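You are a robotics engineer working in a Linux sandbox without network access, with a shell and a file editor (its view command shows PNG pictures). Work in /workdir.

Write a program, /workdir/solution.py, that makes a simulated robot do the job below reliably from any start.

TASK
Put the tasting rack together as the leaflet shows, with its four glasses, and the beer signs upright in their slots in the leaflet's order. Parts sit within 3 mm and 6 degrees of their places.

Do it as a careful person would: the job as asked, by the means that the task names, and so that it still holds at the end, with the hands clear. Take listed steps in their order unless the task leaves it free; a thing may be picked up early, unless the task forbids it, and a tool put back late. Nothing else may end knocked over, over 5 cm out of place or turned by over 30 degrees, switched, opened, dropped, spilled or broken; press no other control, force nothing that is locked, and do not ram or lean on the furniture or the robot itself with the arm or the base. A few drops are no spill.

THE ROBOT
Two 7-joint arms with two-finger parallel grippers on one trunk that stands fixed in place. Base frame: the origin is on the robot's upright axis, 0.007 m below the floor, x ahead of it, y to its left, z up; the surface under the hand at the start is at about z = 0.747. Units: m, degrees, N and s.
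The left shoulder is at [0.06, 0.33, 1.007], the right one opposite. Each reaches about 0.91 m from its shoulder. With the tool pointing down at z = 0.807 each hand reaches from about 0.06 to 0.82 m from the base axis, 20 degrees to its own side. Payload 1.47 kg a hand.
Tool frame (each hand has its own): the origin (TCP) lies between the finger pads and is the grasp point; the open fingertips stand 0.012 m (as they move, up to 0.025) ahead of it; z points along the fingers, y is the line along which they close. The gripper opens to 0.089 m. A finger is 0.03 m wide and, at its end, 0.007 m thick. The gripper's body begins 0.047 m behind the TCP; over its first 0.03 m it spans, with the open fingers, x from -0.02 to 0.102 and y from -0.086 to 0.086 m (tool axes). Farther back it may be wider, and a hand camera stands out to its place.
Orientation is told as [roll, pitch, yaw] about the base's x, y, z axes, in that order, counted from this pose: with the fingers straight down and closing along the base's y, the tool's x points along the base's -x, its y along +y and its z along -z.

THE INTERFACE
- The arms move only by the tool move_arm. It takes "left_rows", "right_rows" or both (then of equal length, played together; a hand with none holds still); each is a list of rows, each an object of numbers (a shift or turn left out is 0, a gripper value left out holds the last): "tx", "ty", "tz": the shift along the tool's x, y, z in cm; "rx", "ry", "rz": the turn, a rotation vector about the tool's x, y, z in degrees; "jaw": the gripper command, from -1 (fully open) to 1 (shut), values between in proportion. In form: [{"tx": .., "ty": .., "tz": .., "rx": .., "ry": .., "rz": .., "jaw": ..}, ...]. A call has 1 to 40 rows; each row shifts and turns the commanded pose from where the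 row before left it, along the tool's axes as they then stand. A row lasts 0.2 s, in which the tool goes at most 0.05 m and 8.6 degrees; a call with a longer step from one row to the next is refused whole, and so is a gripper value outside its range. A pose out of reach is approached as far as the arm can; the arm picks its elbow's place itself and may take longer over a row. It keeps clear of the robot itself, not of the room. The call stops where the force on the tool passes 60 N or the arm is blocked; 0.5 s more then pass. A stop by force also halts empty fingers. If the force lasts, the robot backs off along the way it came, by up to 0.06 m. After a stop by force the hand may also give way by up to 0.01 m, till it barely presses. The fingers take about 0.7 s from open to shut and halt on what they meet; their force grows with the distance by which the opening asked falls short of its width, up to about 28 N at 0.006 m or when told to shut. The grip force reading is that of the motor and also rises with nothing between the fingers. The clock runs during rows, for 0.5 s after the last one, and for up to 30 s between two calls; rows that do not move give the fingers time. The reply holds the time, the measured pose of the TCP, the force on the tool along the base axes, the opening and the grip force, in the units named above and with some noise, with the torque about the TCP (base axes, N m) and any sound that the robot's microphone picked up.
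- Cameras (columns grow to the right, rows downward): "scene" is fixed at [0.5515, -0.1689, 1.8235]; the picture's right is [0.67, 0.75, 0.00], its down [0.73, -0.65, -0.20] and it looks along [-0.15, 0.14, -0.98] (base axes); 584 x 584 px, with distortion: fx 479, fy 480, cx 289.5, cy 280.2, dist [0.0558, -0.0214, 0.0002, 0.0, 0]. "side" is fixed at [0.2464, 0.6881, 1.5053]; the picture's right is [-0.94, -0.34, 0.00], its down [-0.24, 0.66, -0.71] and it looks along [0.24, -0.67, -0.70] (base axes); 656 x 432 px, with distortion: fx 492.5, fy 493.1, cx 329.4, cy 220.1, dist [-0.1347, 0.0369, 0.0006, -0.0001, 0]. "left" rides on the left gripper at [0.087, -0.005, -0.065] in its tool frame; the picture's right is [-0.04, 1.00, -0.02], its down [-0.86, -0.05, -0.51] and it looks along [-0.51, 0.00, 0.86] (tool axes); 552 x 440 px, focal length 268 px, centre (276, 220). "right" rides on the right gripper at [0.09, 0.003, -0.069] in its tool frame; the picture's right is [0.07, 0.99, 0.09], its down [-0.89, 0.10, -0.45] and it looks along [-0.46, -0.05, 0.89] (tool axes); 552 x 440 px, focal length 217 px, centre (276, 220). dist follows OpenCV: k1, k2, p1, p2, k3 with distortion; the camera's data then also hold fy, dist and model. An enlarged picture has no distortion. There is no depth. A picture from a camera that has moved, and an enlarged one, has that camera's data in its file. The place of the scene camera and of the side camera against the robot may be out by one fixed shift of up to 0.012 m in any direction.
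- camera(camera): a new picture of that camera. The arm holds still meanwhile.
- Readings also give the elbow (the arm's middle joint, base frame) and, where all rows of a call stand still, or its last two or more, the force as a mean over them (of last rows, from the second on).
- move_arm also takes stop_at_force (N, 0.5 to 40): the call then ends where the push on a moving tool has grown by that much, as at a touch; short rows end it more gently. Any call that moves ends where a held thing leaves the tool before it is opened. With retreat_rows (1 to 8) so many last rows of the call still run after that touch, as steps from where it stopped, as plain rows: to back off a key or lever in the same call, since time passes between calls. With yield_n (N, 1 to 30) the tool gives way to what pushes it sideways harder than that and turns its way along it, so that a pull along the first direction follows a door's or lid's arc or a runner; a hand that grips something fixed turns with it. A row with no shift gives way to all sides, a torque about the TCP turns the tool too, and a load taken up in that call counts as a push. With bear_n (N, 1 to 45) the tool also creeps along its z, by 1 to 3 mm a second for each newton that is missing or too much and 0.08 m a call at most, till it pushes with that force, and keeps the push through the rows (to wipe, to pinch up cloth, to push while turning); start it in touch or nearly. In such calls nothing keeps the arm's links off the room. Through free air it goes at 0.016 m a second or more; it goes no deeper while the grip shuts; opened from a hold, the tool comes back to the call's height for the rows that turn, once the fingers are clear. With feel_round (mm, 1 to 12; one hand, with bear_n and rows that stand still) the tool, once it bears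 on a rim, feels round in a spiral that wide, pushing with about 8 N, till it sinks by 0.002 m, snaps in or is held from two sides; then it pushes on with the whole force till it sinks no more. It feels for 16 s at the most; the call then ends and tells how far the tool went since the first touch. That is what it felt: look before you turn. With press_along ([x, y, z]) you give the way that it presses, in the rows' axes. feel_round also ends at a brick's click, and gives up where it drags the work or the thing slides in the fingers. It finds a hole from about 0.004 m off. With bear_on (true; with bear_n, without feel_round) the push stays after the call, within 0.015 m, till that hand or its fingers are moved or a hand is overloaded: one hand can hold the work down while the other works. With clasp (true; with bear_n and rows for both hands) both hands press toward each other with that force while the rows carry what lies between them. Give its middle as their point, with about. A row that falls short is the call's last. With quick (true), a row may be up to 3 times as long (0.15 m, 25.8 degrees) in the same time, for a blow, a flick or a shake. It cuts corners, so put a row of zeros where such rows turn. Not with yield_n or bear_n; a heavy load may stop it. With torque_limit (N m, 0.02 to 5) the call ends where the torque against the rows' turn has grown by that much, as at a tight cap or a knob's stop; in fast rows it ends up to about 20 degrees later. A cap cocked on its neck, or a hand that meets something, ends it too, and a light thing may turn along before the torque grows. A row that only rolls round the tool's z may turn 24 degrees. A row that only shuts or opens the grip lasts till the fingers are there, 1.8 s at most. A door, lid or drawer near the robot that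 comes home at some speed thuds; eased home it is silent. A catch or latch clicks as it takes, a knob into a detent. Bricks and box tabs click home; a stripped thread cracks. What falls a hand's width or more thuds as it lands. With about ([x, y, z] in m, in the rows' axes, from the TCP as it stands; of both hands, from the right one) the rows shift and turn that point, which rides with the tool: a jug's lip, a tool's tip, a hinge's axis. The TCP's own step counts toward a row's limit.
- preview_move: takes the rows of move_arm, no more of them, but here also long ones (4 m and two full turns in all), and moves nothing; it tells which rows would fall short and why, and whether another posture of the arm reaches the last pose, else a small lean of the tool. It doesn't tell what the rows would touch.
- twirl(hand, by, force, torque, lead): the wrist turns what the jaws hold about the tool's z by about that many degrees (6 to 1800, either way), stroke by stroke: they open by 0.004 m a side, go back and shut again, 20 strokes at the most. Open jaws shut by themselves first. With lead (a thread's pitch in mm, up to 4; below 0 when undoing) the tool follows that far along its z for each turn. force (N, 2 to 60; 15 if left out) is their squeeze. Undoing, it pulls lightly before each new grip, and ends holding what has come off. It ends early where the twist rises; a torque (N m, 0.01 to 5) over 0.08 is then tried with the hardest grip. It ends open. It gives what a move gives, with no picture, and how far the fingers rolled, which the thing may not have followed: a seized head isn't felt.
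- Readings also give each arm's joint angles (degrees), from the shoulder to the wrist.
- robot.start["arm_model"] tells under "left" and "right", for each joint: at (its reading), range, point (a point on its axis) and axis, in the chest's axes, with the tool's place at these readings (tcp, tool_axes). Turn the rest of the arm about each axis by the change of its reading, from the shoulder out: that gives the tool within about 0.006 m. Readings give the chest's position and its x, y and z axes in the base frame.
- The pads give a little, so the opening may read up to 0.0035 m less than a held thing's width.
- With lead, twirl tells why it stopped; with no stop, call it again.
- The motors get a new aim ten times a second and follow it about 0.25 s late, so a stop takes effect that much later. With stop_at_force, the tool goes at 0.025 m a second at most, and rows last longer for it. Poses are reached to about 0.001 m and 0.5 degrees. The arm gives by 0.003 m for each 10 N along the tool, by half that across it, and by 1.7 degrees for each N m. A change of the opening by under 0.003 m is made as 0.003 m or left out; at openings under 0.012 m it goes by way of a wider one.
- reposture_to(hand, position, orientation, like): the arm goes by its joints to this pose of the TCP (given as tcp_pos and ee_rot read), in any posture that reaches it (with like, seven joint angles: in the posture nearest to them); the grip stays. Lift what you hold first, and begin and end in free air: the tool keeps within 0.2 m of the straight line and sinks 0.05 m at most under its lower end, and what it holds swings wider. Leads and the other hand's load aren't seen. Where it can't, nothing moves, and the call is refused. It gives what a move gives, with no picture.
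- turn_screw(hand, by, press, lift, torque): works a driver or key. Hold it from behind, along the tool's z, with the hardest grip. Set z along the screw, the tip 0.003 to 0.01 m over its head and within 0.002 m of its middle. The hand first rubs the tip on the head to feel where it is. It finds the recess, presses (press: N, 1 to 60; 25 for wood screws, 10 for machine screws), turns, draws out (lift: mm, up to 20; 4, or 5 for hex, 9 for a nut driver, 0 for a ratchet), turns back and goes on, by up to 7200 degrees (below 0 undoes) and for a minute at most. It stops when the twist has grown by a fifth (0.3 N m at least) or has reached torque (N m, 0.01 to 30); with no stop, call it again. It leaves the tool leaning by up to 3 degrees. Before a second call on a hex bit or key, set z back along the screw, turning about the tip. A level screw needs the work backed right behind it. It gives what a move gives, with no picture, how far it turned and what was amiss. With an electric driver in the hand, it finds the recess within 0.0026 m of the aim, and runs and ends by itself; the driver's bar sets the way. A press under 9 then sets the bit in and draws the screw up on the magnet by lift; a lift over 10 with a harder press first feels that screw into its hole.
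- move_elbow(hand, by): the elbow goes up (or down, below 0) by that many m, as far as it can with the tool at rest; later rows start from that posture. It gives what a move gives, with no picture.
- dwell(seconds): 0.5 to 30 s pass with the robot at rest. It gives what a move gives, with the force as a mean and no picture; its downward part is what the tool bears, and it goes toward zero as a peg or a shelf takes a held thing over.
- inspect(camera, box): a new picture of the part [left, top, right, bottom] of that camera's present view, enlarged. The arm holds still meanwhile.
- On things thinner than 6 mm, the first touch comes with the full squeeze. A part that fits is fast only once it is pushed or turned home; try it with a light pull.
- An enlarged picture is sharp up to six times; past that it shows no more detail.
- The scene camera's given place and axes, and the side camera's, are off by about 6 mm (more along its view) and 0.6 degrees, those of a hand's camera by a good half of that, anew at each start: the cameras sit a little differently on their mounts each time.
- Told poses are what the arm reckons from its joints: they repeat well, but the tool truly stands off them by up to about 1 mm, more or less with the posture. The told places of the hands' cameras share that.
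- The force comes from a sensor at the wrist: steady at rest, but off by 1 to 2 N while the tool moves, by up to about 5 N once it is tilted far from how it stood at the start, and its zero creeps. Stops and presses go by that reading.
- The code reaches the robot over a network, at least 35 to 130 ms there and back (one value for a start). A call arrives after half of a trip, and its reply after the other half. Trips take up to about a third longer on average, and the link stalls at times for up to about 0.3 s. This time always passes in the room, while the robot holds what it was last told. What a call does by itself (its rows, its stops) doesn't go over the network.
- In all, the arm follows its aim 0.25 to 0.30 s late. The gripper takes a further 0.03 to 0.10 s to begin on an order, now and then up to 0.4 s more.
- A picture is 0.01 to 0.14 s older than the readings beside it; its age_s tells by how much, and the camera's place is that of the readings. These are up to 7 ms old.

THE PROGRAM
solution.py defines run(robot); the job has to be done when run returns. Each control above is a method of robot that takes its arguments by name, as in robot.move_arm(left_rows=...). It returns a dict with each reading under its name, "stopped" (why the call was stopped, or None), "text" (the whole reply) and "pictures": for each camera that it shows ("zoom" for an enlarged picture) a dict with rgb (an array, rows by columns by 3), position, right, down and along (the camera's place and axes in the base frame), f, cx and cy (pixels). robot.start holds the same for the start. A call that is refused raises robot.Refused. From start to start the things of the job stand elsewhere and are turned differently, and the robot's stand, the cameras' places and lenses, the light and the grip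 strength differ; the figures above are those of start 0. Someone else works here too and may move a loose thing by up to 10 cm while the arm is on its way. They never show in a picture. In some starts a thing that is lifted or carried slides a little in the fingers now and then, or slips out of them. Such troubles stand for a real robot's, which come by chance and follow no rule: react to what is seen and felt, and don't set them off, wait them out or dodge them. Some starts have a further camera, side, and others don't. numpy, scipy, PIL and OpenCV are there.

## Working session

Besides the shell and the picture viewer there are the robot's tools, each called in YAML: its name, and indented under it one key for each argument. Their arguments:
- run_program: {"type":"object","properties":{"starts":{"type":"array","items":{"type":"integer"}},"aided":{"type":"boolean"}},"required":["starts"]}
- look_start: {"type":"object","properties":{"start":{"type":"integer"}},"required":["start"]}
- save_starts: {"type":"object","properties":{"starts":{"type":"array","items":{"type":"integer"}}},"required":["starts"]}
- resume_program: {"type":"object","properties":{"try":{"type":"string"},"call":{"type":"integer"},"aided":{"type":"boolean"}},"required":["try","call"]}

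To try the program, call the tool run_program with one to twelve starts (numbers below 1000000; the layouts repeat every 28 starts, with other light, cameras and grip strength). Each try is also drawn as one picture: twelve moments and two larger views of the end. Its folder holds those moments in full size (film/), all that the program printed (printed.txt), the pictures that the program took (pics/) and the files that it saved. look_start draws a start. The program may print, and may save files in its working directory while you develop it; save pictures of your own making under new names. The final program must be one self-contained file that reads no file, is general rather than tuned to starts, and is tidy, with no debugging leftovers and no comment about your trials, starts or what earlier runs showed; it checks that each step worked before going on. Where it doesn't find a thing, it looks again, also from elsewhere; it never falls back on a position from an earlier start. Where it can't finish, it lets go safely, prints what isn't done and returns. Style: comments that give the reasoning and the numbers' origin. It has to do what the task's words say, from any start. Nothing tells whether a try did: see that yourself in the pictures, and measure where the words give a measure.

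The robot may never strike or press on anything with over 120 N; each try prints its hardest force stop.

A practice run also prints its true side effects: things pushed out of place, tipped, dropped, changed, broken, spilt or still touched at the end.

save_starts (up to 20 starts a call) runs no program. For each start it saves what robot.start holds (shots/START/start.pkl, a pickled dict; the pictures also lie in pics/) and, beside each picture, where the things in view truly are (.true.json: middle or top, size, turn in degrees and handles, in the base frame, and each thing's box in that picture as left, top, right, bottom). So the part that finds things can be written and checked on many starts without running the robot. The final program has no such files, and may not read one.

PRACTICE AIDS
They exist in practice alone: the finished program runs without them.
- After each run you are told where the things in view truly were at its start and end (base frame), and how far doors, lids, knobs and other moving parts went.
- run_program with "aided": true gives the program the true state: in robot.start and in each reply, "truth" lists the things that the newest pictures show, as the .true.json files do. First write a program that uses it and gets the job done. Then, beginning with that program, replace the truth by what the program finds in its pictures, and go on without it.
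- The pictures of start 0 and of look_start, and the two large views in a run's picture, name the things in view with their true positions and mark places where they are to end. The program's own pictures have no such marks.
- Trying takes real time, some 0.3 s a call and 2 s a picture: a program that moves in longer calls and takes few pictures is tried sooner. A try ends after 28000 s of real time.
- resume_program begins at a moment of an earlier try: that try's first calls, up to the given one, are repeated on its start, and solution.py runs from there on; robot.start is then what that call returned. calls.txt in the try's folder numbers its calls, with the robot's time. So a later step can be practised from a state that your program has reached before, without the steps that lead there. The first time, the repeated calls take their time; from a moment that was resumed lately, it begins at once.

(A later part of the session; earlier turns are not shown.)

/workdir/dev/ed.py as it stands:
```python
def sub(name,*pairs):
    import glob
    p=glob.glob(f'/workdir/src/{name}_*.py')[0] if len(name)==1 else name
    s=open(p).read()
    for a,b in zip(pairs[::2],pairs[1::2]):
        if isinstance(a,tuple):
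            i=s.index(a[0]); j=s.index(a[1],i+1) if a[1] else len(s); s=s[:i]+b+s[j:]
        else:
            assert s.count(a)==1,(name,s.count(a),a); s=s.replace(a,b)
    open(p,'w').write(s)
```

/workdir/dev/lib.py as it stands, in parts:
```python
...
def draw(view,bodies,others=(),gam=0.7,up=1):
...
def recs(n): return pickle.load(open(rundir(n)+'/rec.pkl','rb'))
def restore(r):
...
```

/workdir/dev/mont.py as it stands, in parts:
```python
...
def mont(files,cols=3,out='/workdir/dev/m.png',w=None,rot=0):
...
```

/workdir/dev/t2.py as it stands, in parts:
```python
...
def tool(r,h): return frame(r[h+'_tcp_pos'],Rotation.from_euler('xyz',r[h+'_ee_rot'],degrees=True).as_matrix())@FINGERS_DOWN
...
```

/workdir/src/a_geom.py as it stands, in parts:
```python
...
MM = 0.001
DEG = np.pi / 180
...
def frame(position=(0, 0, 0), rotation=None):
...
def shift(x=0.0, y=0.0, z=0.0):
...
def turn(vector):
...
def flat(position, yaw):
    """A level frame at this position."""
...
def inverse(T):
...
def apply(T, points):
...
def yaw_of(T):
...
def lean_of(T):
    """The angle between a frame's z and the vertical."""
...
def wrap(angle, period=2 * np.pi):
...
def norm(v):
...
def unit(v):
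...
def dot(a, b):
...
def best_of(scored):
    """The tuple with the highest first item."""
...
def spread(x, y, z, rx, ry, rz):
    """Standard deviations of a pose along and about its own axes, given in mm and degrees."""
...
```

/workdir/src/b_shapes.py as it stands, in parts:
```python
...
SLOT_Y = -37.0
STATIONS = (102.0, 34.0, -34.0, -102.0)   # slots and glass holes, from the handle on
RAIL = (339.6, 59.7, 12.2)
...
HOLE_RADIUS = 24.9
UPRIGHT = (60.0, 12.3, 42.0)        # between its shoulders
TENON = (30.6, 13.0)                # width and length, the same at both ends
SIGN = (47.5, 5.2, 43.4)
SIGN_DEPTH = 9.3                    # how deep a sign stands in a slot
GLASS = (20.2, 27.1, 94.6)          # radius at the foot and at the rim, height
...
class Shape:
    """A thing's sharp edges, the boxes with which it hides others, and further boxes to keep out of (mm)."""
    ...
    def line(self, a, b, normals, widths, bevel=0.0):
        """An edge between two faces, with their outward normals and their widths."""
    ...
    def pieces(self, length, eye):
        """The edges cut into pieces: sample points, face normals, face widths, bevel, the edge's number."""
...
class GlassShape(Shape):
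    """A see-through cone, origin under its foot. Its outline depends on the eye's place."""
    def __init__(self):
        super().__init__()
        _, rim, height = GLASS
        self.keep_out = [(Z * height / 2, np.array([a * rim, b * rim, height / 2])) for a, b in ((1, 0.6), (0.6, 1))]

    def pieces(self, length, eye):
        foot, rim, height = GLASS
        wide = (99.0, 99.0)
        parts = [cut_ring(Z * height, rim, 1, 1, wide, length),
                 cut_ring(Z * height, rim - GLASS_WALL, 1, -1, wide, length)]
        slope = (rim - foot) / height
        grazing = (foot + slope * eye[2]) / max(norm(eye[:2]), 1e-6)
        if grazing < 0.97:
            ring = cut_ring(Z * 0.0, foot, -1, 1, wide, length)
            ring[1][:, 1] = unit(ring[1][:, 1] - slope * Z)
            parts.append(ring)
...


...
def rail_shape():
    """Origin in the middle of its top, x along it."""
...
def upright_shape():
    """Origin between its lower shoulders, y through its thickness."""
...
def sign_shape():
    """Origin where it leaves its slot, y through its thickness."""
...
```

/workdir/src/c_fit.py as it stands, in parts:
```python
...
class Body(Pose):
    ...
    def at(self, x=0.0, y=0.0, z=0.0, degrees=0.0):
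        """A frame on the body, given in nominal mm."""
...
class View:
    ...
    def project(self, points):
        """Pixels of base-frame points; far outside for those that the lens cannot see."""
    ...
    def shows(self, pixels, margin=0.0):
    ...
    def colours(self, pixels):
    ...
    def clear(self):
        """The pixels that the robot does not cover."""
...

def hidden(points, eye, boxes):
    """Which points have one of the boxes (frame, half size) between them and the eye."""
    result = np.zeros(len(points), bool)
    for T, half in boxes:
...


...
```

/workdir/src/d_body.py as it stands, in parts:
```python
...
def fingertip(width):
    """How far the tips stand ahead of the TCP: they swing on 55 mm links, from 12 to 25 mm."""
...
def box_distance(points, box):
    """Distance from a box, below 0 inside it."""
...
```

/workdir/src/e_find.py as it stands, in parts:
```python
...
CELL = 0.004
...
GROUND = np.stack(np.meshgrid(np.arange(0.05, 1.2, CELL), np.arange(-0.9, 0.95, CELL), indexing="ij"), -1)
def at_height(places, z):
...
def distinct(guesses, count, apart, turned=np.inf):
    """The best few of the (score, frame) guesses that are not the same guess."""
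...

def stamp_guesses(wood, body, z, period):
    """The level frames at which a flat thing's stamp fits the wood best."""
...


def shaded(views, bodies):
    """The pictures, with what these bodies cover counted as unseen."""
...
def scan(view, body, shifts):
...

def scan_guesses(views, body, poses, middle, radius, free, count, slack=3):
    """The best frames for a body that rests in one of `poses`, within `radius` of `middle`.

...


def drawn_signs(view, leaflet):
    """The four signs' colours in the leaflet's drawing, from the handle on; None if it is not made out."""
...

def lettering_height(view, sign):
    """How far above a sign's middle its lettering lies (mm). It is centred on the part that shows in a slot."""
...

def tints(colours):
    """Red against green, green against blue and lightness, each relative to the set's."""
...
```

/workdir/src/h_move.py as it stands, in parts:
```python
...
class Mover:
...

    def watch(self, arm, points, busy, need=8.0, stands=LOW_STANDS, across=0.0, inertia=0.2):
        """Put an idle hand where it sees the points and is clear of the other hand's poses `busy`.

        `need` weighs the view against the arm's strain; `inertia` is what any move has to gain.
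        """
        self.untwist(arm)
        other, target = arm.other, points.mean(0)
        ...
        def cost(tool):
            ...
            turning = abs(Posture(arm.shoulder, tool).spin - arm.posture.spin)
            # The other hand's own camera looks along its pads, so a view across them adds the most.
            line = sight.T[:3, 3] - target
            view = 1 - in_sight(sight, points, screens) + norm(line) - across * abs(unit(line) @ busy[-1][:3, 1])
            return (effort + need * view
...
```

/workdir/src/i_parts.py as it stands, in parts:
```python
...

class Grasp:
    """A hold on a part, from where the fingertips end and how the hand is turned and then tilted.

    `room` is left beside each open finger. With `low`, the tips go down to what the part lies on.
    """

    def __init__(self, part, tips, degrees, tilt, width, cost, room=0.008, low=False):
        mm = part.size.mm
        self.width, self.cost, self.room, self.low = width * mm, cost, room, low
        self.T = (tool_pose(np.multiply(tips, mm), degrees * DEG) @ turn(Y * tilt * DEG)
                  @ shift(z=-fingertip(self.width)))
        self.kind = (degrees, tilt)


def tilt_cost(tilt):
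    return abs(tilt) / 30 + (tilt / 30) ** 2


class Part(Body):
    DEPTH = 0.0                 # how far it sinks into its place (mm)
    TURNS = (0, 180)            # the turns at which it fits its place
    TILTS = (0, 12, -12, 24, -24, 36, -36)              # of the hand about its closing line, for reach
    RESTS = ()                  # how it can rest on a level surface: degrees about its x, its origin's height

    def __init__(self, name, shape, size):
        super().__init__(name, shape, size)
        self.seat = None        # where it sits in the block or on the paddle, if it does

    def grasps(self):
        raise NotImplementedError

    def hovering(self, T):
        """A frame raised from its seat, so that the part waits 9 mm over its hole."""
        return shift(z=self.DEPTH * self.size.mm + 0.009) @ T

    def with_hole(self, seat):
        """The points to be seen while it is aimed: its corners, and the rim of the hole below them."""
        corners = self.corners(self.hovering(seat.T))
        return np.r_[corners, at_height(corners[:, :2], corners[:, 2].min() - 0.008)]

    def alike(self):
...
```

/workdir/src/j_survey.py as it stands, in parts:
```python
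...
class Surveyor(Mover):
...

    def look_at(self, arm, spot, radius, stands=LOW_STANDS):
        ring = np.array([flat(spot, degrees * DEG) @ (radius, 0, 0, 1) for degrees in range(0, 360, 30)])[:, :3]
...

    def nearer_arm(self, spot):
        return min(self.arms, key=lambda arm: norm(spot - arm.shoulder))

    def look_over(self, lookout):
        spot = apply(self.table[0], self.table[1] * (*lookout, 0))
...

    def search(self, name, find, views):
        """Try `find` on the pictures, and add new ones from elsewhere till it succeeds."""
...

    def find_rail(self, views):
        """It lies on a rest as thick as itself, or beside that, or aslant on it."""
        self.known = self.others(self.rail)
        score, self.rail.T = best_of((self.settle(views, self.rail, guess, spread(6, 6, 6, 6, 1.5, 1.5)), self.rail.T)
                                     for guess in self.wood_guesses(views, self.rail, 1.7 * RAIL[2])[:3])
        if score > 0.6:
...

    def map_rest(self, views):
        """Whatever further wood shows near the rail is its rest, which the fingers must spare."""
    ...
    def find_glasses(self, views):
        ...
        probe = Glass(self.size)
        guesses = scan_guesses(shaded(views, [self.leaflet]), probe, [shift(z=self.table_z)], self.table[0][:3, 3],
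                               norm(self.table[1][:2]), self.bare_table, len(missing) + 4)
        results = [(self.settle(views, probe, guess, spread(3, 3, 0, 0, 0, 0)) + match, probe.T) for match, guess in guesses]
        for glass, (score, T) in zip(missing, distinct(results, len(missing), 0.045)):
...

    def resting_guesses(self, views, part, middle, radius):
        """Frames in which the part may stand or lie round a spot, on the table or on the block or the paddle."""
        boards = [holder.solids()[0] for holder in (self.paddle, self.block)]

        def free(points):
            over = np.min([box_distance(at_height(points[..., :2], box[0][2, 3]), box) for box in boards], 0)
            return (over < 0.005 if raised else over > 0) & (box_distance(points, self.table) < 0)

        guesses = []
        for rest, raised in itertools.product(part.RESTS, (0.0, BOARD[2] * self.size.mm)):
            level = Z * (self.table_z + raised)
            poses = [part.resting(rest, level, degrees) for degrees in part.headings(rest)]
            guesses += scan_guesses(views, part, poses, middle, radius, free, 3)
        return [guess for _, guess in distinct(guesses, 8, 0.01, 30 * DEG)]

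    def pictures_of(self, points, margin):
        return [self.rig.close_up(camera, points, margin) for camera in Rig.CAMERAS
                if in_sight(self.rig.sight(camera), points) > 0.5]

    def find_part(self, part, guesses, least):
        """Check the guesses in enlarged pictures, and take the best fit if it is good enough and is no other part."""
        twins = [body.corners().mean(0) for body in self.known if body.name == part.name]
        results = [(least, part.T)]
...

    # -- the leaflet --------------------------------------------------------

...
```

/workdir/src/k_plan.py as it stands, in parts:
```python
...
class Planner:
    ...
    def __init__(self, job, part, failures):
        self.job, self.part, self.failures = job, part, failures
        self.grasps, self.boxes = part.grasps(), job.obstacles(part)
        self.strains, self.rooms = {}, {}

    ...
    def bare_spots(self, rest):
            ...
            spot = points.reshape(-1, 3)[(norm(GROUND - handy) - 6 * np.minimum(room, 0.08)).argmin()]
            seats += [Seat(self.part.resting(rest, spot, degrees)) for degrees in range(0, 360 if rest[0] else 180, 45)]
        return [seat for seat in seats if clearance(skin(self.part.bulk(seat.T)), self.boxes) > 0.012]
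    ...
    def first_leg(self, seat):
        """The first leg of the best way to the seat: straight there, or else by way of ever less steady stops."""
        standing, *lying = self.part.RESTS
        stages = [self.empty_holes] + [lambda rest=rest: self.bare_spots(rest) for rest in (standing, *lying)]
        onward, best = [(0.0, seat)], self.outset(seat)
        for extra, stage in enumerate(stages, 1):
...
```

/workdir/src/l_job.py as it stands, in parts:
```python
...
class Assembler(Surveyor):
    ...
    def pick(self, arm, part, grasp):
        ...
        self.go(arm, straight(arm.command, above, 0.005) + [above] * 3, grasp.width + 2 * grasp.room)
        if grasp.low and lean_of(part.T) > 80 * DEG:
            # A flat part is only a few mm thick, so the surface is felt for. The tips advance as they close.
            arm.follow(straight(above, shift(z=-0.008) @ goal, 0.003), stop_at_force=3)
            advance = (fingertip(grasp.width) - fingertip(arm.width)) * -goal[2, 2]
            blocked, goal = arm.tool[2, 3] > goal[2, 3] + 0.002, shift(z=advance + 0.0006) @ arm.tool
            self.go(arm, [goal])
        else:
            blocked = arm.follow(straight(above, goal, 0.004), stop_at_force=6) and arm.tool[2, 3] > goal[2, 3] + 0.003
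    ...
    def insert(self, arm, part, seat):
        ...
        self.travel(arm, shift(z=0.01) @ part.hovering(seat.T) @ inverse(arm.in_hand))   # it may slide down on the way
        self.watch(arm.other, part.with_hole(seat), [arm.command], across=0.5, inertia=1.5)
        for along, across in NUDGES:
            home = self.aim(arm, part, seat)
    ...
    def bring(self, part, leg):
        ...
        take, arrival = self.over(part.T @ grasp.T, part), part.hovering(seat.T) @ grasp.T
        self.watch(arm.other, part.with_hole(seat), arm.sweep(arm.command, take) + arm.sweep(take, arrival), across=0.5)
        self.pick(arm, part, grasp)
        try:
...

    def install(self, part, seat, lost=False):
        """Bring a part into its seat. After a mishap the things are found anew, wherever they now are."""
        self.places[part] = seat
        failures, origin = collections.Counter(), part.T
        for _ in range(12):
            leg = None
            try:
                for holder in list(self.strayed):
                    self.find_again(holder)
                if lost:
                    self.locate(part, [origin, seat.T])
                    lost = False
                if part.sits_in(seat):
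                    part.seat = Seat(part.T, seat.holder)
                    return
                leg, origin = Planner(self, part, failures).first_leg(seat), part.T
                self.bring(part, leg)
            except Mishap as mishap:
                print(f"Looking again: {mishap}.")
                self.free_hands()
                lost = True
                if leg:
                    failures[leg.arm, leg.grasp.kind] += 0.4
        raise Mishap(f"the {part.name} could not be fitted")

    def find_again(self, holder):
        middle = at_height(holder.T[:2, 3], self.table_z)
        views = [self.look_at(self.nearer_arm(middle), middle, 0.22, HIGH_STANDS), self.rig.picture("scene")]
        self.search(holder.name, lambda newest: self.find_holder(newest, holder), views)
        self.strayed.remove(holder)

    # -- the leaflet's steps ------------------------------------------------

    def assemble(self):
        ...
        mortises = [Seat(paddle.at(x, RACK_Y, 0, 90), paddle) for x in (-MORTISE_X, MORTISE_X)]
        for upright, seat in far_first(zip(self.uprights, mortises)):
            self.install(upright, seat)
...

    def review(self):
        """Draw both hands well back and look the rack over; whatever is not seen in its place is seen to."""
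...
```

View /workdir/dev/m.png

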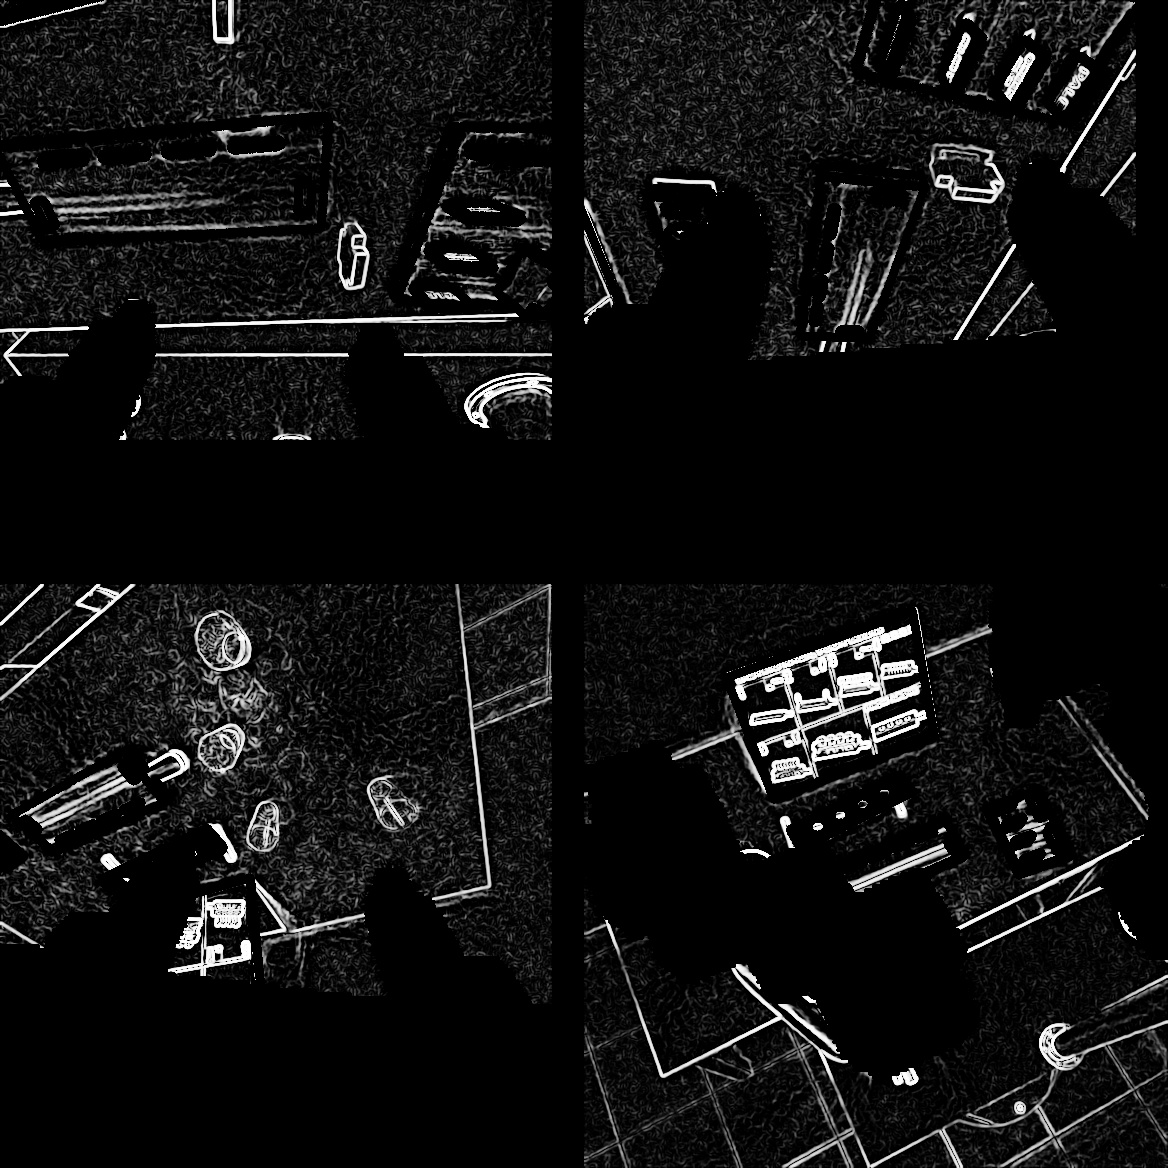

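```bash
cd /workdir && python3 - <<'E'
exec(open('dev/ed.py').read())
sub('c','''

def hidden(points, eye, boxes):''','''
    def sharp_field(self):
        """For 12 directions of the normal: toward 1 on a sharp edge that runs so, else toward 0."""
        def slopes(blur):
            dx, dy = (cv2.Sobel(cv2.GaussianBlur(self.smooth, (0, 0), blur), -1, *order) for order in ((1, 0), (0, 1)))
            return np.array([norm(dx * np.cos(a) + dy * np.sin(a)) for a in np.arange(12) * np.pi / 12], np.float32)

        if "sharp" not in self._derived:
            fine = slopes(0.9)
            sharp = np.maximum(fine - slopes(4), 0)     # shadows and stains are as steep when blurred
            sharp = sharp ** 2 / (sharp ** 2 + (3 * np.median(fine[:, ::3, ::3])) ** 2 + 1e-6)
            self._derived["sharp"] = (sharp * (fine / (fine.max(0) + 1e-6)) ** 8).astype(np.float16)
        return self._derived["sharp"]


def hidden(points, eye, boxes):''')
sub('b','''        _, rim, height = GLASS
        self.keep_out = [(Z * height / 2, np.array([a * rim, b * rim, height / 2])) for a, b in ((1, 0.6), (0.6, 1))]
''','''        foot, rim, height = GLASS
        self.keep_out = [(Z * height / 2, np.array([a * rim, b * rim, height / 2])) for a, b in ((1, 0.6), (0.6, 1))]
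        # For rough searches it has 12 facets, whose upper and lower edges show from every side.
        for degrees in range(0, 360, 30):
            before, out, after, following = (turn(Z * (degrees + k) * DEG)[:3, 0] for k in (-15, 0, 15, 30))
            self.line(out * foot, out * rim + Z * height, (before, after), (0, 0))
            for radius, z in ((foot, 0.0), (rim, height)):
                self.line(out * radius + Z * z, following * radius + Z * z, (Z, -Z), (0, 0))
''')
sub('e','def drawn_signs(view, leaflet):','''def strange_edges(view, bodies):
    """A picture's sharp edges, without those that the robot and the known things account for."""
    known, eye = (~view.clear()).astype(np.uint8), view.T[:3, 3]
    solids = [box for body in bodies for box in body.solids()]
    for body in bodies:
        taps = apply(body.T, body.shape.pieces(8, apply(inverse(body.T), eye) / body.size.mm)[0] * body.size.mm)
        pixels = np.rint(view.project(taps)).astype(np.int32)
        ahead = (np.abs(pixels) < 5000).all((1, 2))
        cv2.polylines(known, pixels[ahead & ~hidden(taps[:, 2], eye, solids)], False, 1, 6)
        if body.name in ("sign", "glass", "leaflet") and ahead.any():   # these show a pattern inside their outline
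            cv2.fillConvexPoly(known, cv2.convexHull(pixels[ahead].reshape(-1, 2)), 1)
    return view.sharp_field().astype(np.float32) ** 2 * (known == 0)


def busy_map(views, fields, z, radius):
    """How much the pictures agree that something lies at the level z. Edges must cross: glare runs one way only."""
    total, count, points = 0.0, 0.5, at_height(GROUND, z)
    for view, field in zip(views, fields):
        pixels = view.project(points)
        seen = cv2.remap(view.clear().astype(np.uint8), pixels.astype(np.float32), None, cv2.INTER_NEAREST)
        per_cell = (view.focal[0] * CELL / norm(points - view.T[:3, 3])).astype(np.float32)
        layers = np.array([cv2.GaussianBlur(cv2.remap(cv2.blur(layer, (5, 5)), pixels.astype(np.float32), None,
                                                      cv2.INTER_LINEAR) * per_cell, (0, 0), 0.7 * radius / CELL)
                           for layer in field])
        total += sum((layers * np.roll(layers, k, 0)).sum(0) for k in (4, 5, 6)) ** 0.25 * seen
        count += seen
    return (total / count).astype(np.float32)


def tumbled_guess(views, fields, body, spot, rests):
    """The frame in which a body's outline fits the edges best, as it lies anyhow on the level of `spot`, near that.

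    A crowd of guesses is bred on ever sharper edges. Half of them begin on one of the faces that `rests` turns down.
    """
    rng, count = np.random.default_rng(0), 9000
    corners = body.corners(np.eye(4))
    middle, radius = corners.mean(0), np.ptp(corners, axis=0).max() / 2
    taps, normals = Shape.pieces(body.shape, round(np.sqrt(5 * radius / MM)), None)[:2]
    ends = taps[:, [0, -1]] * body.size.mm - middle

    def rate(turns, feet, blur):
        matrices = turns.as_matrix()
        points = (ends.reshape(-1, 3) @ matrices.transpose(0, 2, 1)).reshape(len(feet), *ends.shape)
        centres = feet - Z * points[..., 2].min((1, 2))[:, None]
        score = 0.0
        for view, field in zip(views, fields):
            size = 2 * int(blur * view.focal[0] / norm(view.T[:3, 3] - spot) / 2 + 0.5) + 1
            wide = np.array([cv2.blur(cv2.dilate(layer, np.ones((size + 2, size + 2))), (size, size)) for layer in field])
            sight = ((view.T[:3, 3] - centres)[:, None] @ matrices)[:, 0]
            first, last = np.moveaxis(view.project(points + centres[:, None, None]), 2, 0)
            # Only the silhouette counts: the edges between a face that is seen and one that is not.
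            weight = norm(last - first) * ((sight @ normals[:, 0].T > 0) != (sight @ normals[:, 1].T > 0))
            heading = np.rint(np.arctan2(*((last - first) * (1, -1)).transpose(2, 0, 1)) / np.pi * 12).astype(int) % 12
            pixels = np.rint((first + last) / 2).astype(int)
            shown = view.shows(pixels)
            column, row = (pixels * shown[..., None]).transpose(2, 0, 1)
            score += dot(wide[heading, row, column] * shown, weight) / (weight.sum(1) + 1e-6)
        return score / len(views), centres

    settled = Rotation.from_rotvec(rng.uniform(0, 2 * np.pi, (count // 2, 1)) * Z) * rests[np.arange(count // 2) % len(rests)]
    kept = Rotation.from_rotvec(rng.normal(size=(count // 6, 3)) * 8 * DEG) * Rotation.from_matrix(body.T[:3, :3])
    turns = Rotation.concatenate([settled, kept, Rotation.random(count // 3, 0)])
    feet = spot + rng.normal(size=(count, 3)) * (1, 1, 0) * 0.3 * radius
    for blur in np.geomspace(0.004 + radius / 30, 0.0012, 8):
        score, centres = rate(turns, feet, blur)
        best = np.argsort(-score)[:80]
        guess = score[best[0]], frame(centres[best[0]], turns[best[0]].as_matrix()) @ frame(-middle)
        parents = np.repeat(best, 20)
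        steps = rng.normal(size=(len(parents), 6)) * blur * np.linspace(0, 1, 20)[np.arange(len(parents)) % 20, None]
        arms = np.sqrt(dot(ends, ends)[..., None] - ends ** 2).max((0, 1))
        turns, feet = turns[parents] * Rotation.from_rotvec(steps[:, 3:] / arms), feet[parents] + steps[:, :3] * (1, 1, 0.3)
    return guess


def drawn_signs(view, leaflet):''')
sub('j',('    def resting_guesses(','    def pictures_of('),'''    def resting_guesses(self, views, part, middle, radius):
        """Frames in which the part may stand, lie or lean round a spot, on the table or on one of the boards."""
        fields = [strange_edges(view, self.others(self.rest)) for view in views]
        extent = np.ptp(part.corners(np.eye(4)), axis=0)
        near = (norm(GROUND - middle[:2]) < radius) & (box_distance(at_height(GROUND, self.table_z), self.table) < 0)
        surfaces, bare = [], near
        for board in {self.paddle, self.block, self.rail} & set(self.known):
            box = board.solids()[0]
            outside = box_distance(at_height(GROUND, box[0][2, 3]), (box[0], box[1] + Z))
            surfaces.append((board.T[2, 3], near & (outside < 0.005)))
            bare = bare & ((outside > -0.015) | (board is self.rail))
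        spots = []
        for z, there in [(self.table_z, bare), *surfaces]:
            busy = busy_map(views, fields, z + extent.min() / 2 + 0.005, np.median(extent) / 2) * there
            for i, j in np.argwhere((busy == cv2.dilate(busy, np.ones((11, 11)))) & (busy > 0)):
                spots.append((busy[i, j], shift(*GROUND[i, j], z)))
        rests = Rotation.from_rotvec([rest * DEG for rest in part.FACES_DOWN])
        guesses = [tumbled_guess(views, fields, part, spot[:3, 3], rests) for _, spot in distinct(spots, 5, 0.015)]
        self.dbg = distinct(spots, 5, 0.015), guesses
        return [guess for _, guess in distinct(guesses, 3, 0.006, 15 * DEG)]

''')
sub('i','''    RESTS = ()  ''','''    FACES_DOWN = (0 * X, 90 * X, 90 * X, 90 * Y)
    RESTS = ()  ''')
E
cat > dev/t11.py <<'E'
exec(open('/workdir/dev/lib.py').read())
def drawall(v,b):
    im=(255*(v.rgb/255.)**0.7).astype(np.uint8); return im
R=recs(sys.argv[1]); ims=[]
idx=list(map(int,sys.argv[2:])) or [i for i,r in enumerate(R) if r['tag']=='resting']
for i in idx:
    J,V,p=restore(R[i]); t0=time.time(); G=J.resting_guesses(V,p,*R[i]['args'])
    TR=np.array([t['centre'] for t in R[i]['truth'] if t['name'].endswith(p.name)])
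    TR=[t for t in TR if all(norm(t-b.corners().mean(0))>0.008 for b in J.known if b.name==p.name)] or [np.zeros(3)]
    print(i,p.name,[v.cam for v in V],'%.1fs'%(time.time()-t0),TR[0])
    for (b,s),(sc,T) in zip(*J.dbg): print('   busy %.3f'%b,np.round((s[:3,3]-TR[0])/MM),'score %.2f'%sc,np.round((p.corners(T).mean(0)-TR[0])/MM),np.round(T[2,:3],2))
    p.T=G[0]; ims+=[draw(v,[p]) for v in V[:2]]
mont(ims[:6],cols=2)
E
python3 dev/t11.py 17_23 8 17 28 37
```

```text
8 upright ['left', 'right'] 3.9s [ 0.341 -0.053  0.764]
   busy 0.623 [  5.  21. -28.] score 0.68 [-1.  0. -0.] [-1.   -0.01  0.01]
   busy 0.528 [ 25.  29. -11.] score 0.39 [15.  8. 22.] [-0.05 -0.07  1.  ]
   busy 0.446 [117.  93. -11.] score 0.30 [123. 100.  21.] [ 0.2   0.18 -0.96]
   busy 0.411 [117. 109. -28.] score 0.29 [122.  98.   2.] [-0.98  0.19  0.04]
   busy 0.284 [ 41. 117. -28.] score 0.08 [ 55. 143.   6.] [-0.38 -0.23  0.9 ]
17 upright ['left', 'right'] 3.7s [ 0.341 -0.053  0.764]
   busy 0.612 [ -3.  -3. -28.] score 0.75 [ 0. -0.  0.] [-1.   -0.02  0.01]
   busy 0.463 [ 25.  29. -11.] score 0.47 [10.  4. 14.] [-1.   -0.05  0.01]
   busy 0.409 [193. 113. -28.] score 0.25 [178. 111.   7.] [-0.29  0.12  0.95]
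   busy 0.393 [ 61. 201. -11.] score 0.48 [ 77. 218.  21.] [-0.    0.3   0.95]
   busy 0.363 [245.  61. -28.] score 0.21 [257.  68.  -7.] [ 0.15 -0.87 -0.48]
28 upright ['left', 'right', 'scene'] 5.9s [ 0.341 -0.053  0.764]
   busy 0.643 [ -3.  -3. -28.] score 0.69 [-2.  0. -1.] [-1.   -0.   -0.05]
   busy 0.572 [ 77. 409. -28.] score 0.37 [ 70. 383.   5.] [-0.92 -0.27 -0.3 ]
   busy 0.479 [ 25.  29. -11.] score 0.45 [ 9.  3. 15.] [ 0.91 -0.42 -0.01]
   busy 0.451 [293. 385. -28.] score 0.27 [258. 394.   6.] [-0.21  0.04  0.98]
   busy 0.430 [ 61. 161. -11.] score 0.32 [ 77. 185.  20.] [ 0.94 -0.3  -0.16]
37 upright ['left', 'left', 'scene'] 6.0s [ 0.341 -0.053  0.764]
   busy 0.676 [ 81. 405. -28.] score 0.44 [ 77. 378.  -2.] [-0.8  -0.55  0.24]
   busy 0.616 [ -7. -15. -28.] score 0.52 [-0.  2. -4.] [-0.96  0.25  0.09]
   busy 0.590 [201. 117. -28.] score 0.37 [223. 122.   1.] [ 0.82  0.47 -0.31]
   busy 0.548 [-135.  497.  -28.] score 0.33 [-146.  473.  -16.] [ 0.18  0.97 -0.15]
   busy 0.530 [-127.  817.  -28.] score 0.36 [-125.  835.    7.] [0.53 0.02 0.85]
```

```bash
cd /workdir && python3 - <<'E'
exec(open('dev/ed.py').read())
sub('i',('class Grasp:',''),'''class Grasp:
    """A hold on a part, from where the fingertips end and how the hand is turned and then tilted.

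    `room` is left beside each open finger. With `low`, the tips go down to what the part lies on.
    With `roll`, it is the same hold turned in a flat part's plane.
    """

    def __init__(self, part, tips, degrees, tilt, width, cost, room=0.008, low=False, roll=0):
        mm = part.size.mm
        self.width, self.cost, self.room, self.low = width * mm, cost, room, low
        self.T = (part.about_middle(Y * roll) @ tool_pose(np.multiply(tips, mm), degrees * DEG)
                  @ turn(Y * tilt * DEG) @ shift(z=-fingertip(self.width)))
        self.kind = (degrees, tilt, roll)


def tilt_cost(tilt):
    return abs(tilt) / 30 + (tilt / 30) ** 2


class Part(Body):
    DEPTH = 0.0                 # how far it sinks into its place (mm)
    TURNS = (0, 180)            # the turns at which it fits its place
    TILTS = (0, 12, -12, 24, -24, 36, -36)              # of the hand about its closing line, for reach
    FLIPS = ()                  # the turns that put it upside down and yet change nothing
    RESTS = ()                  # the turns with which it can rest on a level surface; the first two are steady

    def __init__(self, name, shape, size):
        super().__init__(name, shape, size)
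        self.seat = None        # where it sits in the block or on the paddle, if it does
        self.middle = (shape.solids + shape.keep_out)[0][0]

    def grasps(self):
        """The holds on it as it stands."""
        raise NotImplementedError

    def fallen_grasps(self):
        """Further holds, for when it lies or leans."""
        return []

    def hovering(self, T):
        """A frame raised from its seat, so that the part waits 9 mm over its hole."""
        return shift(z=self.DEPTH * self.size.mm + 0.009) @ T

    def with_hole(self, seat):
        """The points to be seen while it is aimed: its corners, and the rim of the hole below them."""
        corners = self.corners(self.hovering(seat.T))
        return np.r_[corners, at_height(corners[:, :2], corners[:, 2].min() - 0.008)]

    def about_middle(self, degrees):
        """A turn about its middle, by a rotation vector in its own axes."""
        return frame(self.middle * self.size.mm) @ turn(degrees * DEG) @ frame(-self.middle * self.size.mm)

    def alike(self):
        """The frames that describe it as it lies, the most upright one first."""
        return sorted([self.T] + [self.T @ self.about_middle(flip) for flip in self.FLIPS], key=lean_of)

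    def extent(self):
        return np.ptp(self.corners(np.eye(4)), axis=0)

    def loose(self, mm):
        """A spread in which each shift and each turn moves its corners by about so many mm."""
        half = self.extent() / 2
        return mm * MM * np.r_[1, 1, 1, 1 / np.sqrt(dot(half, half) - half ** 2)]

    def doubt(self):
        """How far off it may be from where it was last seen. In a slot it can do little but lean."""
        return spread(1, 1, 0.3, 3, 0.5, 2) if self.seat else self.loose(2)

    def resting(self, rest, position, degrees):
        """Its frame as it rests on the level of `position`, with its middle over that."""
        T = flat((0, 0, 0), degrees * DEG) @ turn(rest * DEG)
        ends = apply(T, [end for line in self.shape.lines for end in line[:2]]) * self.size.mm
        return frame(position - [*apply(T, self.middle * self.size.mm)[:2], ends[:, 2].min()]) @ T

    def sits_in(self, seat):
        """Within 2.5 mm and 4 degrees, a little better than the task asks."""
        off = inverse(seat.T) @ self.T
        twist = abs(wrap(yaw_of(off), np.pi)) * self.SEEN[5]
        return norm(off[:3, 3]) < 0.0025 and max(lean_of(off), twist) < 4 * DEG

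    def side_grasps(self, z, width, deep, cost, **options):
        """Holds across a part that lies, with the fingers' corners `deep` below its middle.

        A hand that leans toward the part's top can stand it up by leaning the other way.
        """
        grasps = []
        for degrees, tilt, side in itertools.product((90, 270), (36, 45, 54, 72, 90, 108, 126, 144), (-1, 1)):
            # A finger is 30 mm wide, and its corners are rounded by 5 mm.
            corner = (10 * abs(np.cos(tilt * DEG)) + 5 - 5 * np.sin(tilt * DEG)) * MM / self.size.mm
            y = -side * np.sin(degrees * DEG) * (deep - corner)
            grasps.append(Grasp(self, (0, y, z), degrees, side * tilt, width, cost + abs(tilt - 45) / 90, **options))
        return grasps


class FlatPart(Part):
    RESTS = (0 * X, 90 * X, -90 * X, 90 * Y)

    def fallen_grasps(self):
        """By its faces from any side, or by either pair of its edges."""
        wide, thick, high = self.extent() / self.size.mm
        grasps = [Grasp(self, self.middle, degrees, tilt, thick, 3)
                  for degrees in self.TURNS for tilt in range(45, 316, 15)]
        for (roll, width), off in itertools.product(((0, wide), (90, high)), (0, -9, 9)):
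            grasps += self.side_grasps(self.middle[2] + off, width, thick / 2 - 1, 4 + abs(off) / 9,
                                       room=0.005, low=True, roll=roll)
        return grasps


class Upright(FlatPart):
    DEPTH = TENON[1]
    FLIPS = (180 * Y,)

    def __init__(self, size):
        super().__init__("upright", upright_shape(), size)

    def grasps(self):
        """By its faces, which squares it with the hand, or else by its edges."""
        wide, thick, _ = UPRIGHT
        holds = [(28, 0, thick, 0.0), (22, 90, wide, 0.5)]
        return [Grasp(self, (0, 0, z), degrees + turned, tilt, width, cost + tilt_cost(tilt))
                for z, degrees, width, cost in holds for turned in self.TURNS for tilt in self.TILTS]


class Sign(FlatPart):
    DEPTH = SIGN_DEPTH

    def __init__(self, size):
        super().__init__("sign", sign_shape(), size)

    def grasps(self):
        """By its faces, as deep as the rail beside the slots allows, or else by its edges."""
        wide, thick, _ = SIGN
        holds = [(z, 0, thick, z / 100) for z in (15, 19, 22)] + [(14, 90, wide, 0.8)]
        return [Grasp(self, (0, 0, z), degrees + turned, tilt, width, cost + tilt_cost(tilt))
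                for z, degrees, width, cost in holds for turned in self.TURNS for tilt in self.TILTS]


class Rail(Part):
    DEPTH = TENON[1]
    FLIPS = (180 * X,)
    RESTS = (0 * X,)

    def __init__(self, size):
        super().__init__("rail", rail_shape(), size)

    def doubt(self):
        return spread(3, 3, 2, 2, 0.7, 1)

    def grasps(self):
        """Across its width; or by the web between two holes, where the hand can lean out for reach."""
        across = [Grasp(self, (x, 0, z), degrees, 0, RAIL[1], abs(x) / 50 + (z + 10) / 5, room=0.005)
                  for x in range(-68, 69, 17) for z in (-10, -7.5) for degrees in (0, 180)]
        # The flat fingers touch a round hole with their edges, 15 mm from their middle.
        web = STATIONS[0] - STATIONS[1] - 2 * np.sqrt(HOLE_RADIUS ** 2 - (0.015 / self.size.mm) ** 2)
        return across + [
            Grasp(self, (x, 0, abs(tilt) / 6 - 11), degrees, tilt, web, 1 + abs(x) / 50 + (tilt / 15) ** 2, room=0.01)
            for x in (-68, 0, 68) for degrees in (90, 270) for tilt in (0, 10, -10, 18, -18, 26, -26)]


class Glass(Part):
    DEPTH = UPRIGHT[2] + RAIL[2]
    TURNS = range(0, 360, 30)
    RESTS = (0 * X, 85.8 * X)                           # a lying cone's axis rises toward the rim
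    SEEN = np.array([1, 1, 1, 1, 1, 0])

    def __init__(self, size):
        super().__init__("glass", GlassShape(), size)

    def alike(self):
        """Its turn about its own axis doesn't matter: the frame with a level x serves for all."""
        axis = self.T[:3, 2]
        if lean_of(self.T) < 3 * DEG:
            return [frame(self.T[:3, 3])]
        return [flat(self.T[:3, 3], np.arctan2(axis[0], -axis[1])) @ turn(X * lean_of(self.T))]

    def doubt(self):
        return spread(4, 4, 0.5, 0, 0, 0) if lean_of(self.T) < 0.5 * DEG else spread(4, 4, 2, 2, 4, 0)

    def grasps(self):
        """Round the part that stays above the rail."""
        return [Grasp(self, (0, 0, 68), degrees, tilt, 2 * GLASS[1], tilt_cost(tilt), room=0.01)
                for degrees in self.TURNS for tilt in self.TILTS]

    def fallen_grasps(self):
        return self.side_grasps(68, 2 * GLASS[1] - 2, 14, 4)
''')
sub('k','''        self.grasps, self.boxes = part.grasps(), job.obstacles(part)
''','''        self.grasps = part.grasps() + (part.fallen_grasps() if lean_of(part.T) > 10 * DEG else [])
        self.boxes = job.obstacles(part)
''','''range(0, 360 if rest[0] else 180, 45)]''','''range(0, 360 if rest.any() else 180, 45)]''',
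'''        standing, *lying = self.part.RESTS
        stages = [self.empty_holes] + [lambda rest=rest: self.bare_spots(rest) for rest in (standing, *lying)]
''','''        stages = [self.empty_holes] + [lambda rest=rest: self.bare_spots(rest) for rest in self.part.RESTS[:2]]
''')
sub('h','''need=8.0, stands=LOW_STANDS, across=0.0, inertia=0.2):''','''need=8.0, stands=LOW_STANDS, along=0 * Z, inertia=0.2):''',
'''        `need` weighs the view against the arm's strain; `inertia` is what any move has to gain.
''','''        `need` weighs the view against the arm's strain; `inertia` is what any move has to gain.
        A line of sight `along` that direction is preferred.
''','''            # The other hand's own camera looks along its pads, so a view across them adds the most.
''','','across * abs(unit(line) @ busy[-1][:3, 1])','0.5 * abs(unit(line) @ along)')
sub('j',('    def find_rail(','    def map_rest('),'''    def find_rail(self, views):
        """It lies on a rest as thick as itself, or beside that, or aslant on it."""
        return self.find_part(self.rail, self.wood_guesses(views, self.rail, 1.7 * RAIL[2])[:3], 0.62)

''',('        extent = np.ptp(part.corners(np.eye(4)), axis=0)\n','        near = (norm'),'        extent = part.extent()\n',
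'''        rests = Rotation.from_rotvec([rest * DEG for rest in part.FACES_DOWN])
        guesses = [tumbled_guess(views, fields, part, spot[:3, 3], rests) for''','''        guesses = [tumbled_guess(views, fields, part, spot[:3, 3]) for''',
('    def find_part(','    # -- the leaflet'),'''    def plausible(self, part):
        """Whether a part can be where a fit has put it: neither inside something nor the same as another part."""
        middle = part.corners().mean(0)
        return (middle[2] > self.table_z and all(box_distance(middle, box) > 0 for body in self.others(self.rail)
                                                 for box in body.solids())
                and all(norm(middle - body.corners().mean(0)) > 0.012 for body in self.known if body.name == part.name))

    def find_part(self, part, guesses, least):
        """Check the guesses in enlarged pictures, and take the best fit if it is good enough."""
        results = [(least, part.T)]
        for guess in guesses:
            points = part.corners(guess)
            arm = self.nearer_arm(points.mean(0))
            self.watch(arm, points, [arm.other.command], inertia=2.0)
            views = self.pictures_of(points, 0.03)
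            self.settle(views, part, guess, part.loose(1.5), part.loose(5))
            score = self.settle(views, part, part.T, part.loose(0.8))
            if self.plausible(part):
                results.append((score, part.alike()[0]))
                if score > 0.78:
                    break
        score, part.T = best_of(results)
        if score > least:
            self.known.append(part)
        return score > least

    def find_fallen(self, views, part, middle, radius):
        found = (part is self.rail and self.find_rail(views)
                 or self.find_part(part, self.resting_guesses(views, part, middle, radius), 0.62))
        if found and part in self.signs:
            self.find_top(part)
        return found

    def locate(self, part, likely=()):
        """Find a part anew: where it was, all round there, where else it is likely to be, all over the table."""
        middle, part.seat = at_height(part.T[:2, 3], self.table_z), None
        self.known = self.others(part)
        near = self.nearer_arm(middle)
        for arm in (near, near.other):
            self.face(arm, middle, 0.14)
        if not (self.find_part(part, [part.T], 0.7)
                or any(self.find_fallen(self.pictures_of(middle[None], radius + 0.03), part, middle, radius)
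                       for radius in (0.14, 0.25))
                or self.find_part(part, likely, 0.7)):
            self.search(part.name, lambda views: views and self.find_fallen(views[-3:], part, middle, np.inf), [])

    def find_top(self, sign):
        """A fallen sign is nearly square and looks the same either way up, but for its lettering."""
        arm = self.nearer_arm(sign.T[:3, 3])
        self.watch(arm, sign.corners(), [arm.other.command], need=10, along=2 * sign.T[:3, 1])
        views = self.pictures_of(sign.corners(), 0.015)
        _, sign.T = best_of([(self.settle(views, sign, guess, sign.loose(1)), sign.T)
                             for guess in (sign.T, sign.T @ sign.about_middle(90 * Y))])
        if sum(lettering_height(view, sign, self.others(sign)) for view in views) < 0:
            sign.T = sign.T @ sign.about_middle(180 * Y)

''',('    def look_at(','    def nearer_arm('),'''    def face(self, arm, spot, radius, stands=LOW_STANDS):
        """Turn a hand's camera on a circle on the table."""
        ring = np.array([flat(spot, degrees * DEG) @ (radius, 0, 0, 1) for degrees in range(0, 360, 30)])[:, :3]
        self.watch(arm, ring, [arm.other.command], need=10, stands=stands)

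''',('    def look_over(','    def search('),'''    def look_round(self, spot):
        arm = self.nearer_arm(spot)
        self.face(arm, spot, 0.22, HIGH_STANDS)
        return self.rig.picture(arm.side)

    def look_over(self, lookout):
        return self.look_round(apply(self.table[0], self.table[1] * (*lookout, 0)))

''','''        guesses = scan_guesses(shaded(views, [self.leaflet]), probe, [shift(z=self.table_z)], self.table[0][:3, 3],
                               norm(self.table[1][:2]), self.bare_table, len(missing) + 4)
''','''        guesses = scan_guesses(shaded(views, [self.leaflet]), probe, at_height(self.table[0][:2, 3], self.table_z),
                               norm(self.table[1][:2]), self.bare_table, len(missing) + 4)
''')
sub('e',('def scan_guesses(','def strange_edges('),'''def scan_guesses(views, body, middle, radius, free, count):
    """The best frames for a round body that stands on the level of `middle`, within `radius` of it.

    The outline changes with the place, so the ground is scanned in tiles of 6 cm. The pictures
    may disagree by a step of 2.5 mm. `free` tells at which places the body could be.
    """
    step, side = 0.0025, 24
    tiles = int(np.ceil(2 * radius / (step * side)))
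    line = (np.arange(tiles * side) - (tiles * side - 1) / 2) * step
    places = at_height(np.stack(np.meshgrid(line, line, indexing="ij"), -1), 0.0) + middle
    allowed = free(places)
    match, sight = np.zeros((2, len(views), *allowed.shape), np.float32)
    for i, j in itertools.product(range(0, tiles * side, side), repeat=2):
        tile = np.s_[i:i + side, j:j + side]
        if allowed[tile].any():
            body.T = frame(places[tile].mean((0, 1)))
            shifts = places[tile].reshape(-1, 3) - body.T[:3, 3]
            for k, view in enumerate(views):
                match[k][tile], sight[k][tile] = np.reshape(scan(view, body, shifts), (2, side, side))
    match = sum(cv2.dilate(layer, np.ones((3, 3))) + 0.2 * layer for layer in match) / 1.2
    score = match / (sight.sum(0) + 0.7) * allowed
    return distinct([(score[peak], frame(places[peak])) for peak in peaks(score, 3 * count)], count, 0.03)


''','''def stamp_guesses(''','''def peaks(score, count):
    """The indices of a map's highest local maxima."""
    found = map(tuple, np.argwhere((score == cv2.dilate(score, np.ones((9, 9)))) & (score > 0)))
    return sorted(found, key=lambda peak: -score[peak])[:count]


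def stamp_guesses(''',
'def tumbled_guess(views, fields, body, spot, rests):','def tumbled_guess(views, fields, body, spot):',
'''    rng, count = np.random.default_rng(0), 9000
''','''    rng, count, rests = np.random.default_rng(0), 9000, Rotation.from_rotvec(np.array(body.RESTS) * DEG)
''',
('def lettering_height(','def tints('),'''def lettering_height(view, sign, bodies):
    """How far above a sign's middle its lettering lies, weighed by how well the picture shows that.

    The lettering is centred on the part that shows in a slot.
    """
    box, half = sign.solids()[0]
    heights, eye = np.linspace(-0.85, 0.85, 60), apply(inverse(box), view.T[:3, 3])
    spots = apply(box, np.array([[(x, np.sign(eye[1]), z) for x in np.linspace(-0.8, 0.8, 60)] for z in heights]) * half)
    face = view.colours(view.project(spots)).sum(-1)
    # Along a row of letters the brightness changes quickly, under a shadow slowly.
    busy = (face - cv2.blur(face, (15, 1))).std(1)
    lettered = heights[busy >= busy.min() + 0.45 * np.ptp(busy)]
    free = in_sight(view, spots.reshape(-1, 3), [solid for body in bodies for solid in body.solids()])
    return np.clip((lettered.min() + lettered.max()) / 2, -0.2, 0.2) * free ** 4 * abs(eye[1]) / norm(eye) ** 3


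''')
sub('j','''            for i, j in np.argwhere((busy == cv2.dilate(busy, np.ones((11, 11)))) & (busy > 0)):
                spots.append((busy[i, j], shift(*GROUND[i, j], z)))
''','''            spots += [(busy[peak], shift(*GROUND[peak], z)) for peak in peaks(busy, 5)]
''')
sub('l','''        if grasp.low and lean_of(part.T) > 80 * DEG:
            # A flat part is only a few mm thick, so the surface is felt for. The tips advance as they close.
            arm.follow(straight(above, shift(z=-0.008) @ goal, 0.003), stop_at_force=3)
            advance = (fingertip(grasp.width) - fingertip(arm.width)) * -goal[2, 2]
            blocked, goal = arm.tool[2, 3] > goal[2, 3] + 0.002, shift(z=advance + 0.0006) @ arm.tool
            self.go(arm, [goal])
''','''        if grasp.low and abs(part.T[2, 1]) > 0.99:
            # A flat part is only a few mm thick, so the surface is felt for. The tips advance as they close.
            touched = arm.follow(straight(above, shift(z=-0.007) @ goal, 0.003), stop_at_force=3)
            advance = (fingertip(grasp.width) - fingertip(arm.width)) * -goal[2, 2]
            blocked = arm.tool[2, 3] > goal[2, 3] + 0.002
            self.go(arm, [shift(z=advance + 0.0006) @ arm.tool if touched else goal])
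''','''        self.watch(arm.other, part.with_hole(seat), [arm.command], across=0.5, inertia=1.5)
''','''        # The hand's own camera looks along its pads, so a view across them adds the most.
        self.watch(arm.other, part.with_hole(seat), [arm.command], along=arm.command[:3, 1], inertia=1.5)
''','''        self.watch(arm.other, part.with_hole(seat), arm.sweep(arm.command, take) + arm.sweep(take, arrival), across=0.5)
''','''        busy = arm.sweep(arm.command, take) + arm.sweep(take, arrival)
        self.watch(arm.other, part.with_hole(seat), busy, along=arrival[:3, 1])
''',('        middle = at_height(holder.T[:2, 3], self.table_z)\n','        self.search(holder.name'),
'''        views = [self.look_round(at_height(holder.T[:2, 3], self.table_z)), self.rig.picture("scene")]
''',
('    def install(self','    def find_again('),'''    def install(self, part, seat, lost=False):
        """Bring a part into its seat; returns whether it sits there. After a mishap the things are found anew."""
        self.places[part] = seat
        failures, origin, patience = collections.Counter(), part.T, 12
        while patience > 0:
            leg = None
            try:
                for holder in list(self.strayed):
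                    self.find_again(holder)
                if lost:
                    self.locate(part, [origin, seat.T])
                    lost = False
                if part.sits_in(seat):
                    part.seat = Seat(part.T, seat.holder)
                    return True
                leg, origin = Planner(self, part, failures).first_leg(seat), part.T
                self.bring(part, leg)
            except Mishap as mishap:
                print(f"Looking again: {mishap}.")
                self.free_hands()
                lost = True
                if leg:
                    failures[leg.arm, leg.grasp.kind] += 0.4
            patience -= 1 if leg else 5                 # where nothing was moved, another round finds little new
        return False

    def install_all(self, places):
        """One of the leaflet's steps. A part that can't be got at is tried again when the others are out of its way."""
        for part, seat in [place for place in places if not self.install(*place)]:
            if not self.install(part, seat, lost=True):
                raise Mishap(f"the {part.name} could not be fitted")

''',('        for upright, seat in far_first','    def review('),'''        self.install_all(far_first(zip(self.uprights, mortises)))
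        first, second = (upright.at(z=UPRIGHT[2] + RAIL[2])[:3, 3] for upright in self.uprights)
        self.install_all([(self.rail, Seat(flat((first + second) / 2, np.arctan2(*(second - first)[1::-1])), paddle))])
        self.install_all(far_first(zip(self.signs, [Seat(paddle.at(x, SLOT_Y), paddle) for x in STATIONS])))
        holes = [flat([*self.rail.at(x)[:2, 3], paddle.T[2, 3]], yaw_of(self.rail.T)) for x in STATIONS]
        self.install_all(zip(self.glasses, [Seat(hole, paddle) for hole in holes]))

''')
E
sed -n '/def map_rest/,/def find_glasses/p' src/j_survey.py
```

```text
    def map_rest(self, views):
        """Whatever further wood shows near the rail is its rest, which the fingers must spare."""
        z = self.table_z + RAIL[2] * MM
        wood = wood_map(shaded(views, self.known), z, self.table)
        cells = at_height(GROUND[::2, ::2][wood[::2, ::2] > 0.3], z)
        half = np.array([CELL / MM, CELL / MM, RAIL[2] / 2])
        self.rest.shape.keep_out = [(cell / MM - Z * half, half) for cell in cells if norm(cell - self.rail.T[:3, 3]) < 0.24]
        self.known.append(self.rest)

    def bare_table(self, points):
        """Where on the table nothing stands that is known."""
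        points = at_height(points[..., :2], self.table_z + 0.01)
        free = box_distance(points, self.table) < -0.01
        for box in self.obstacles(self.rest):
            free &= box_distance(points, box) > 0.012
        return free

    def find_glasses(self, views):
```

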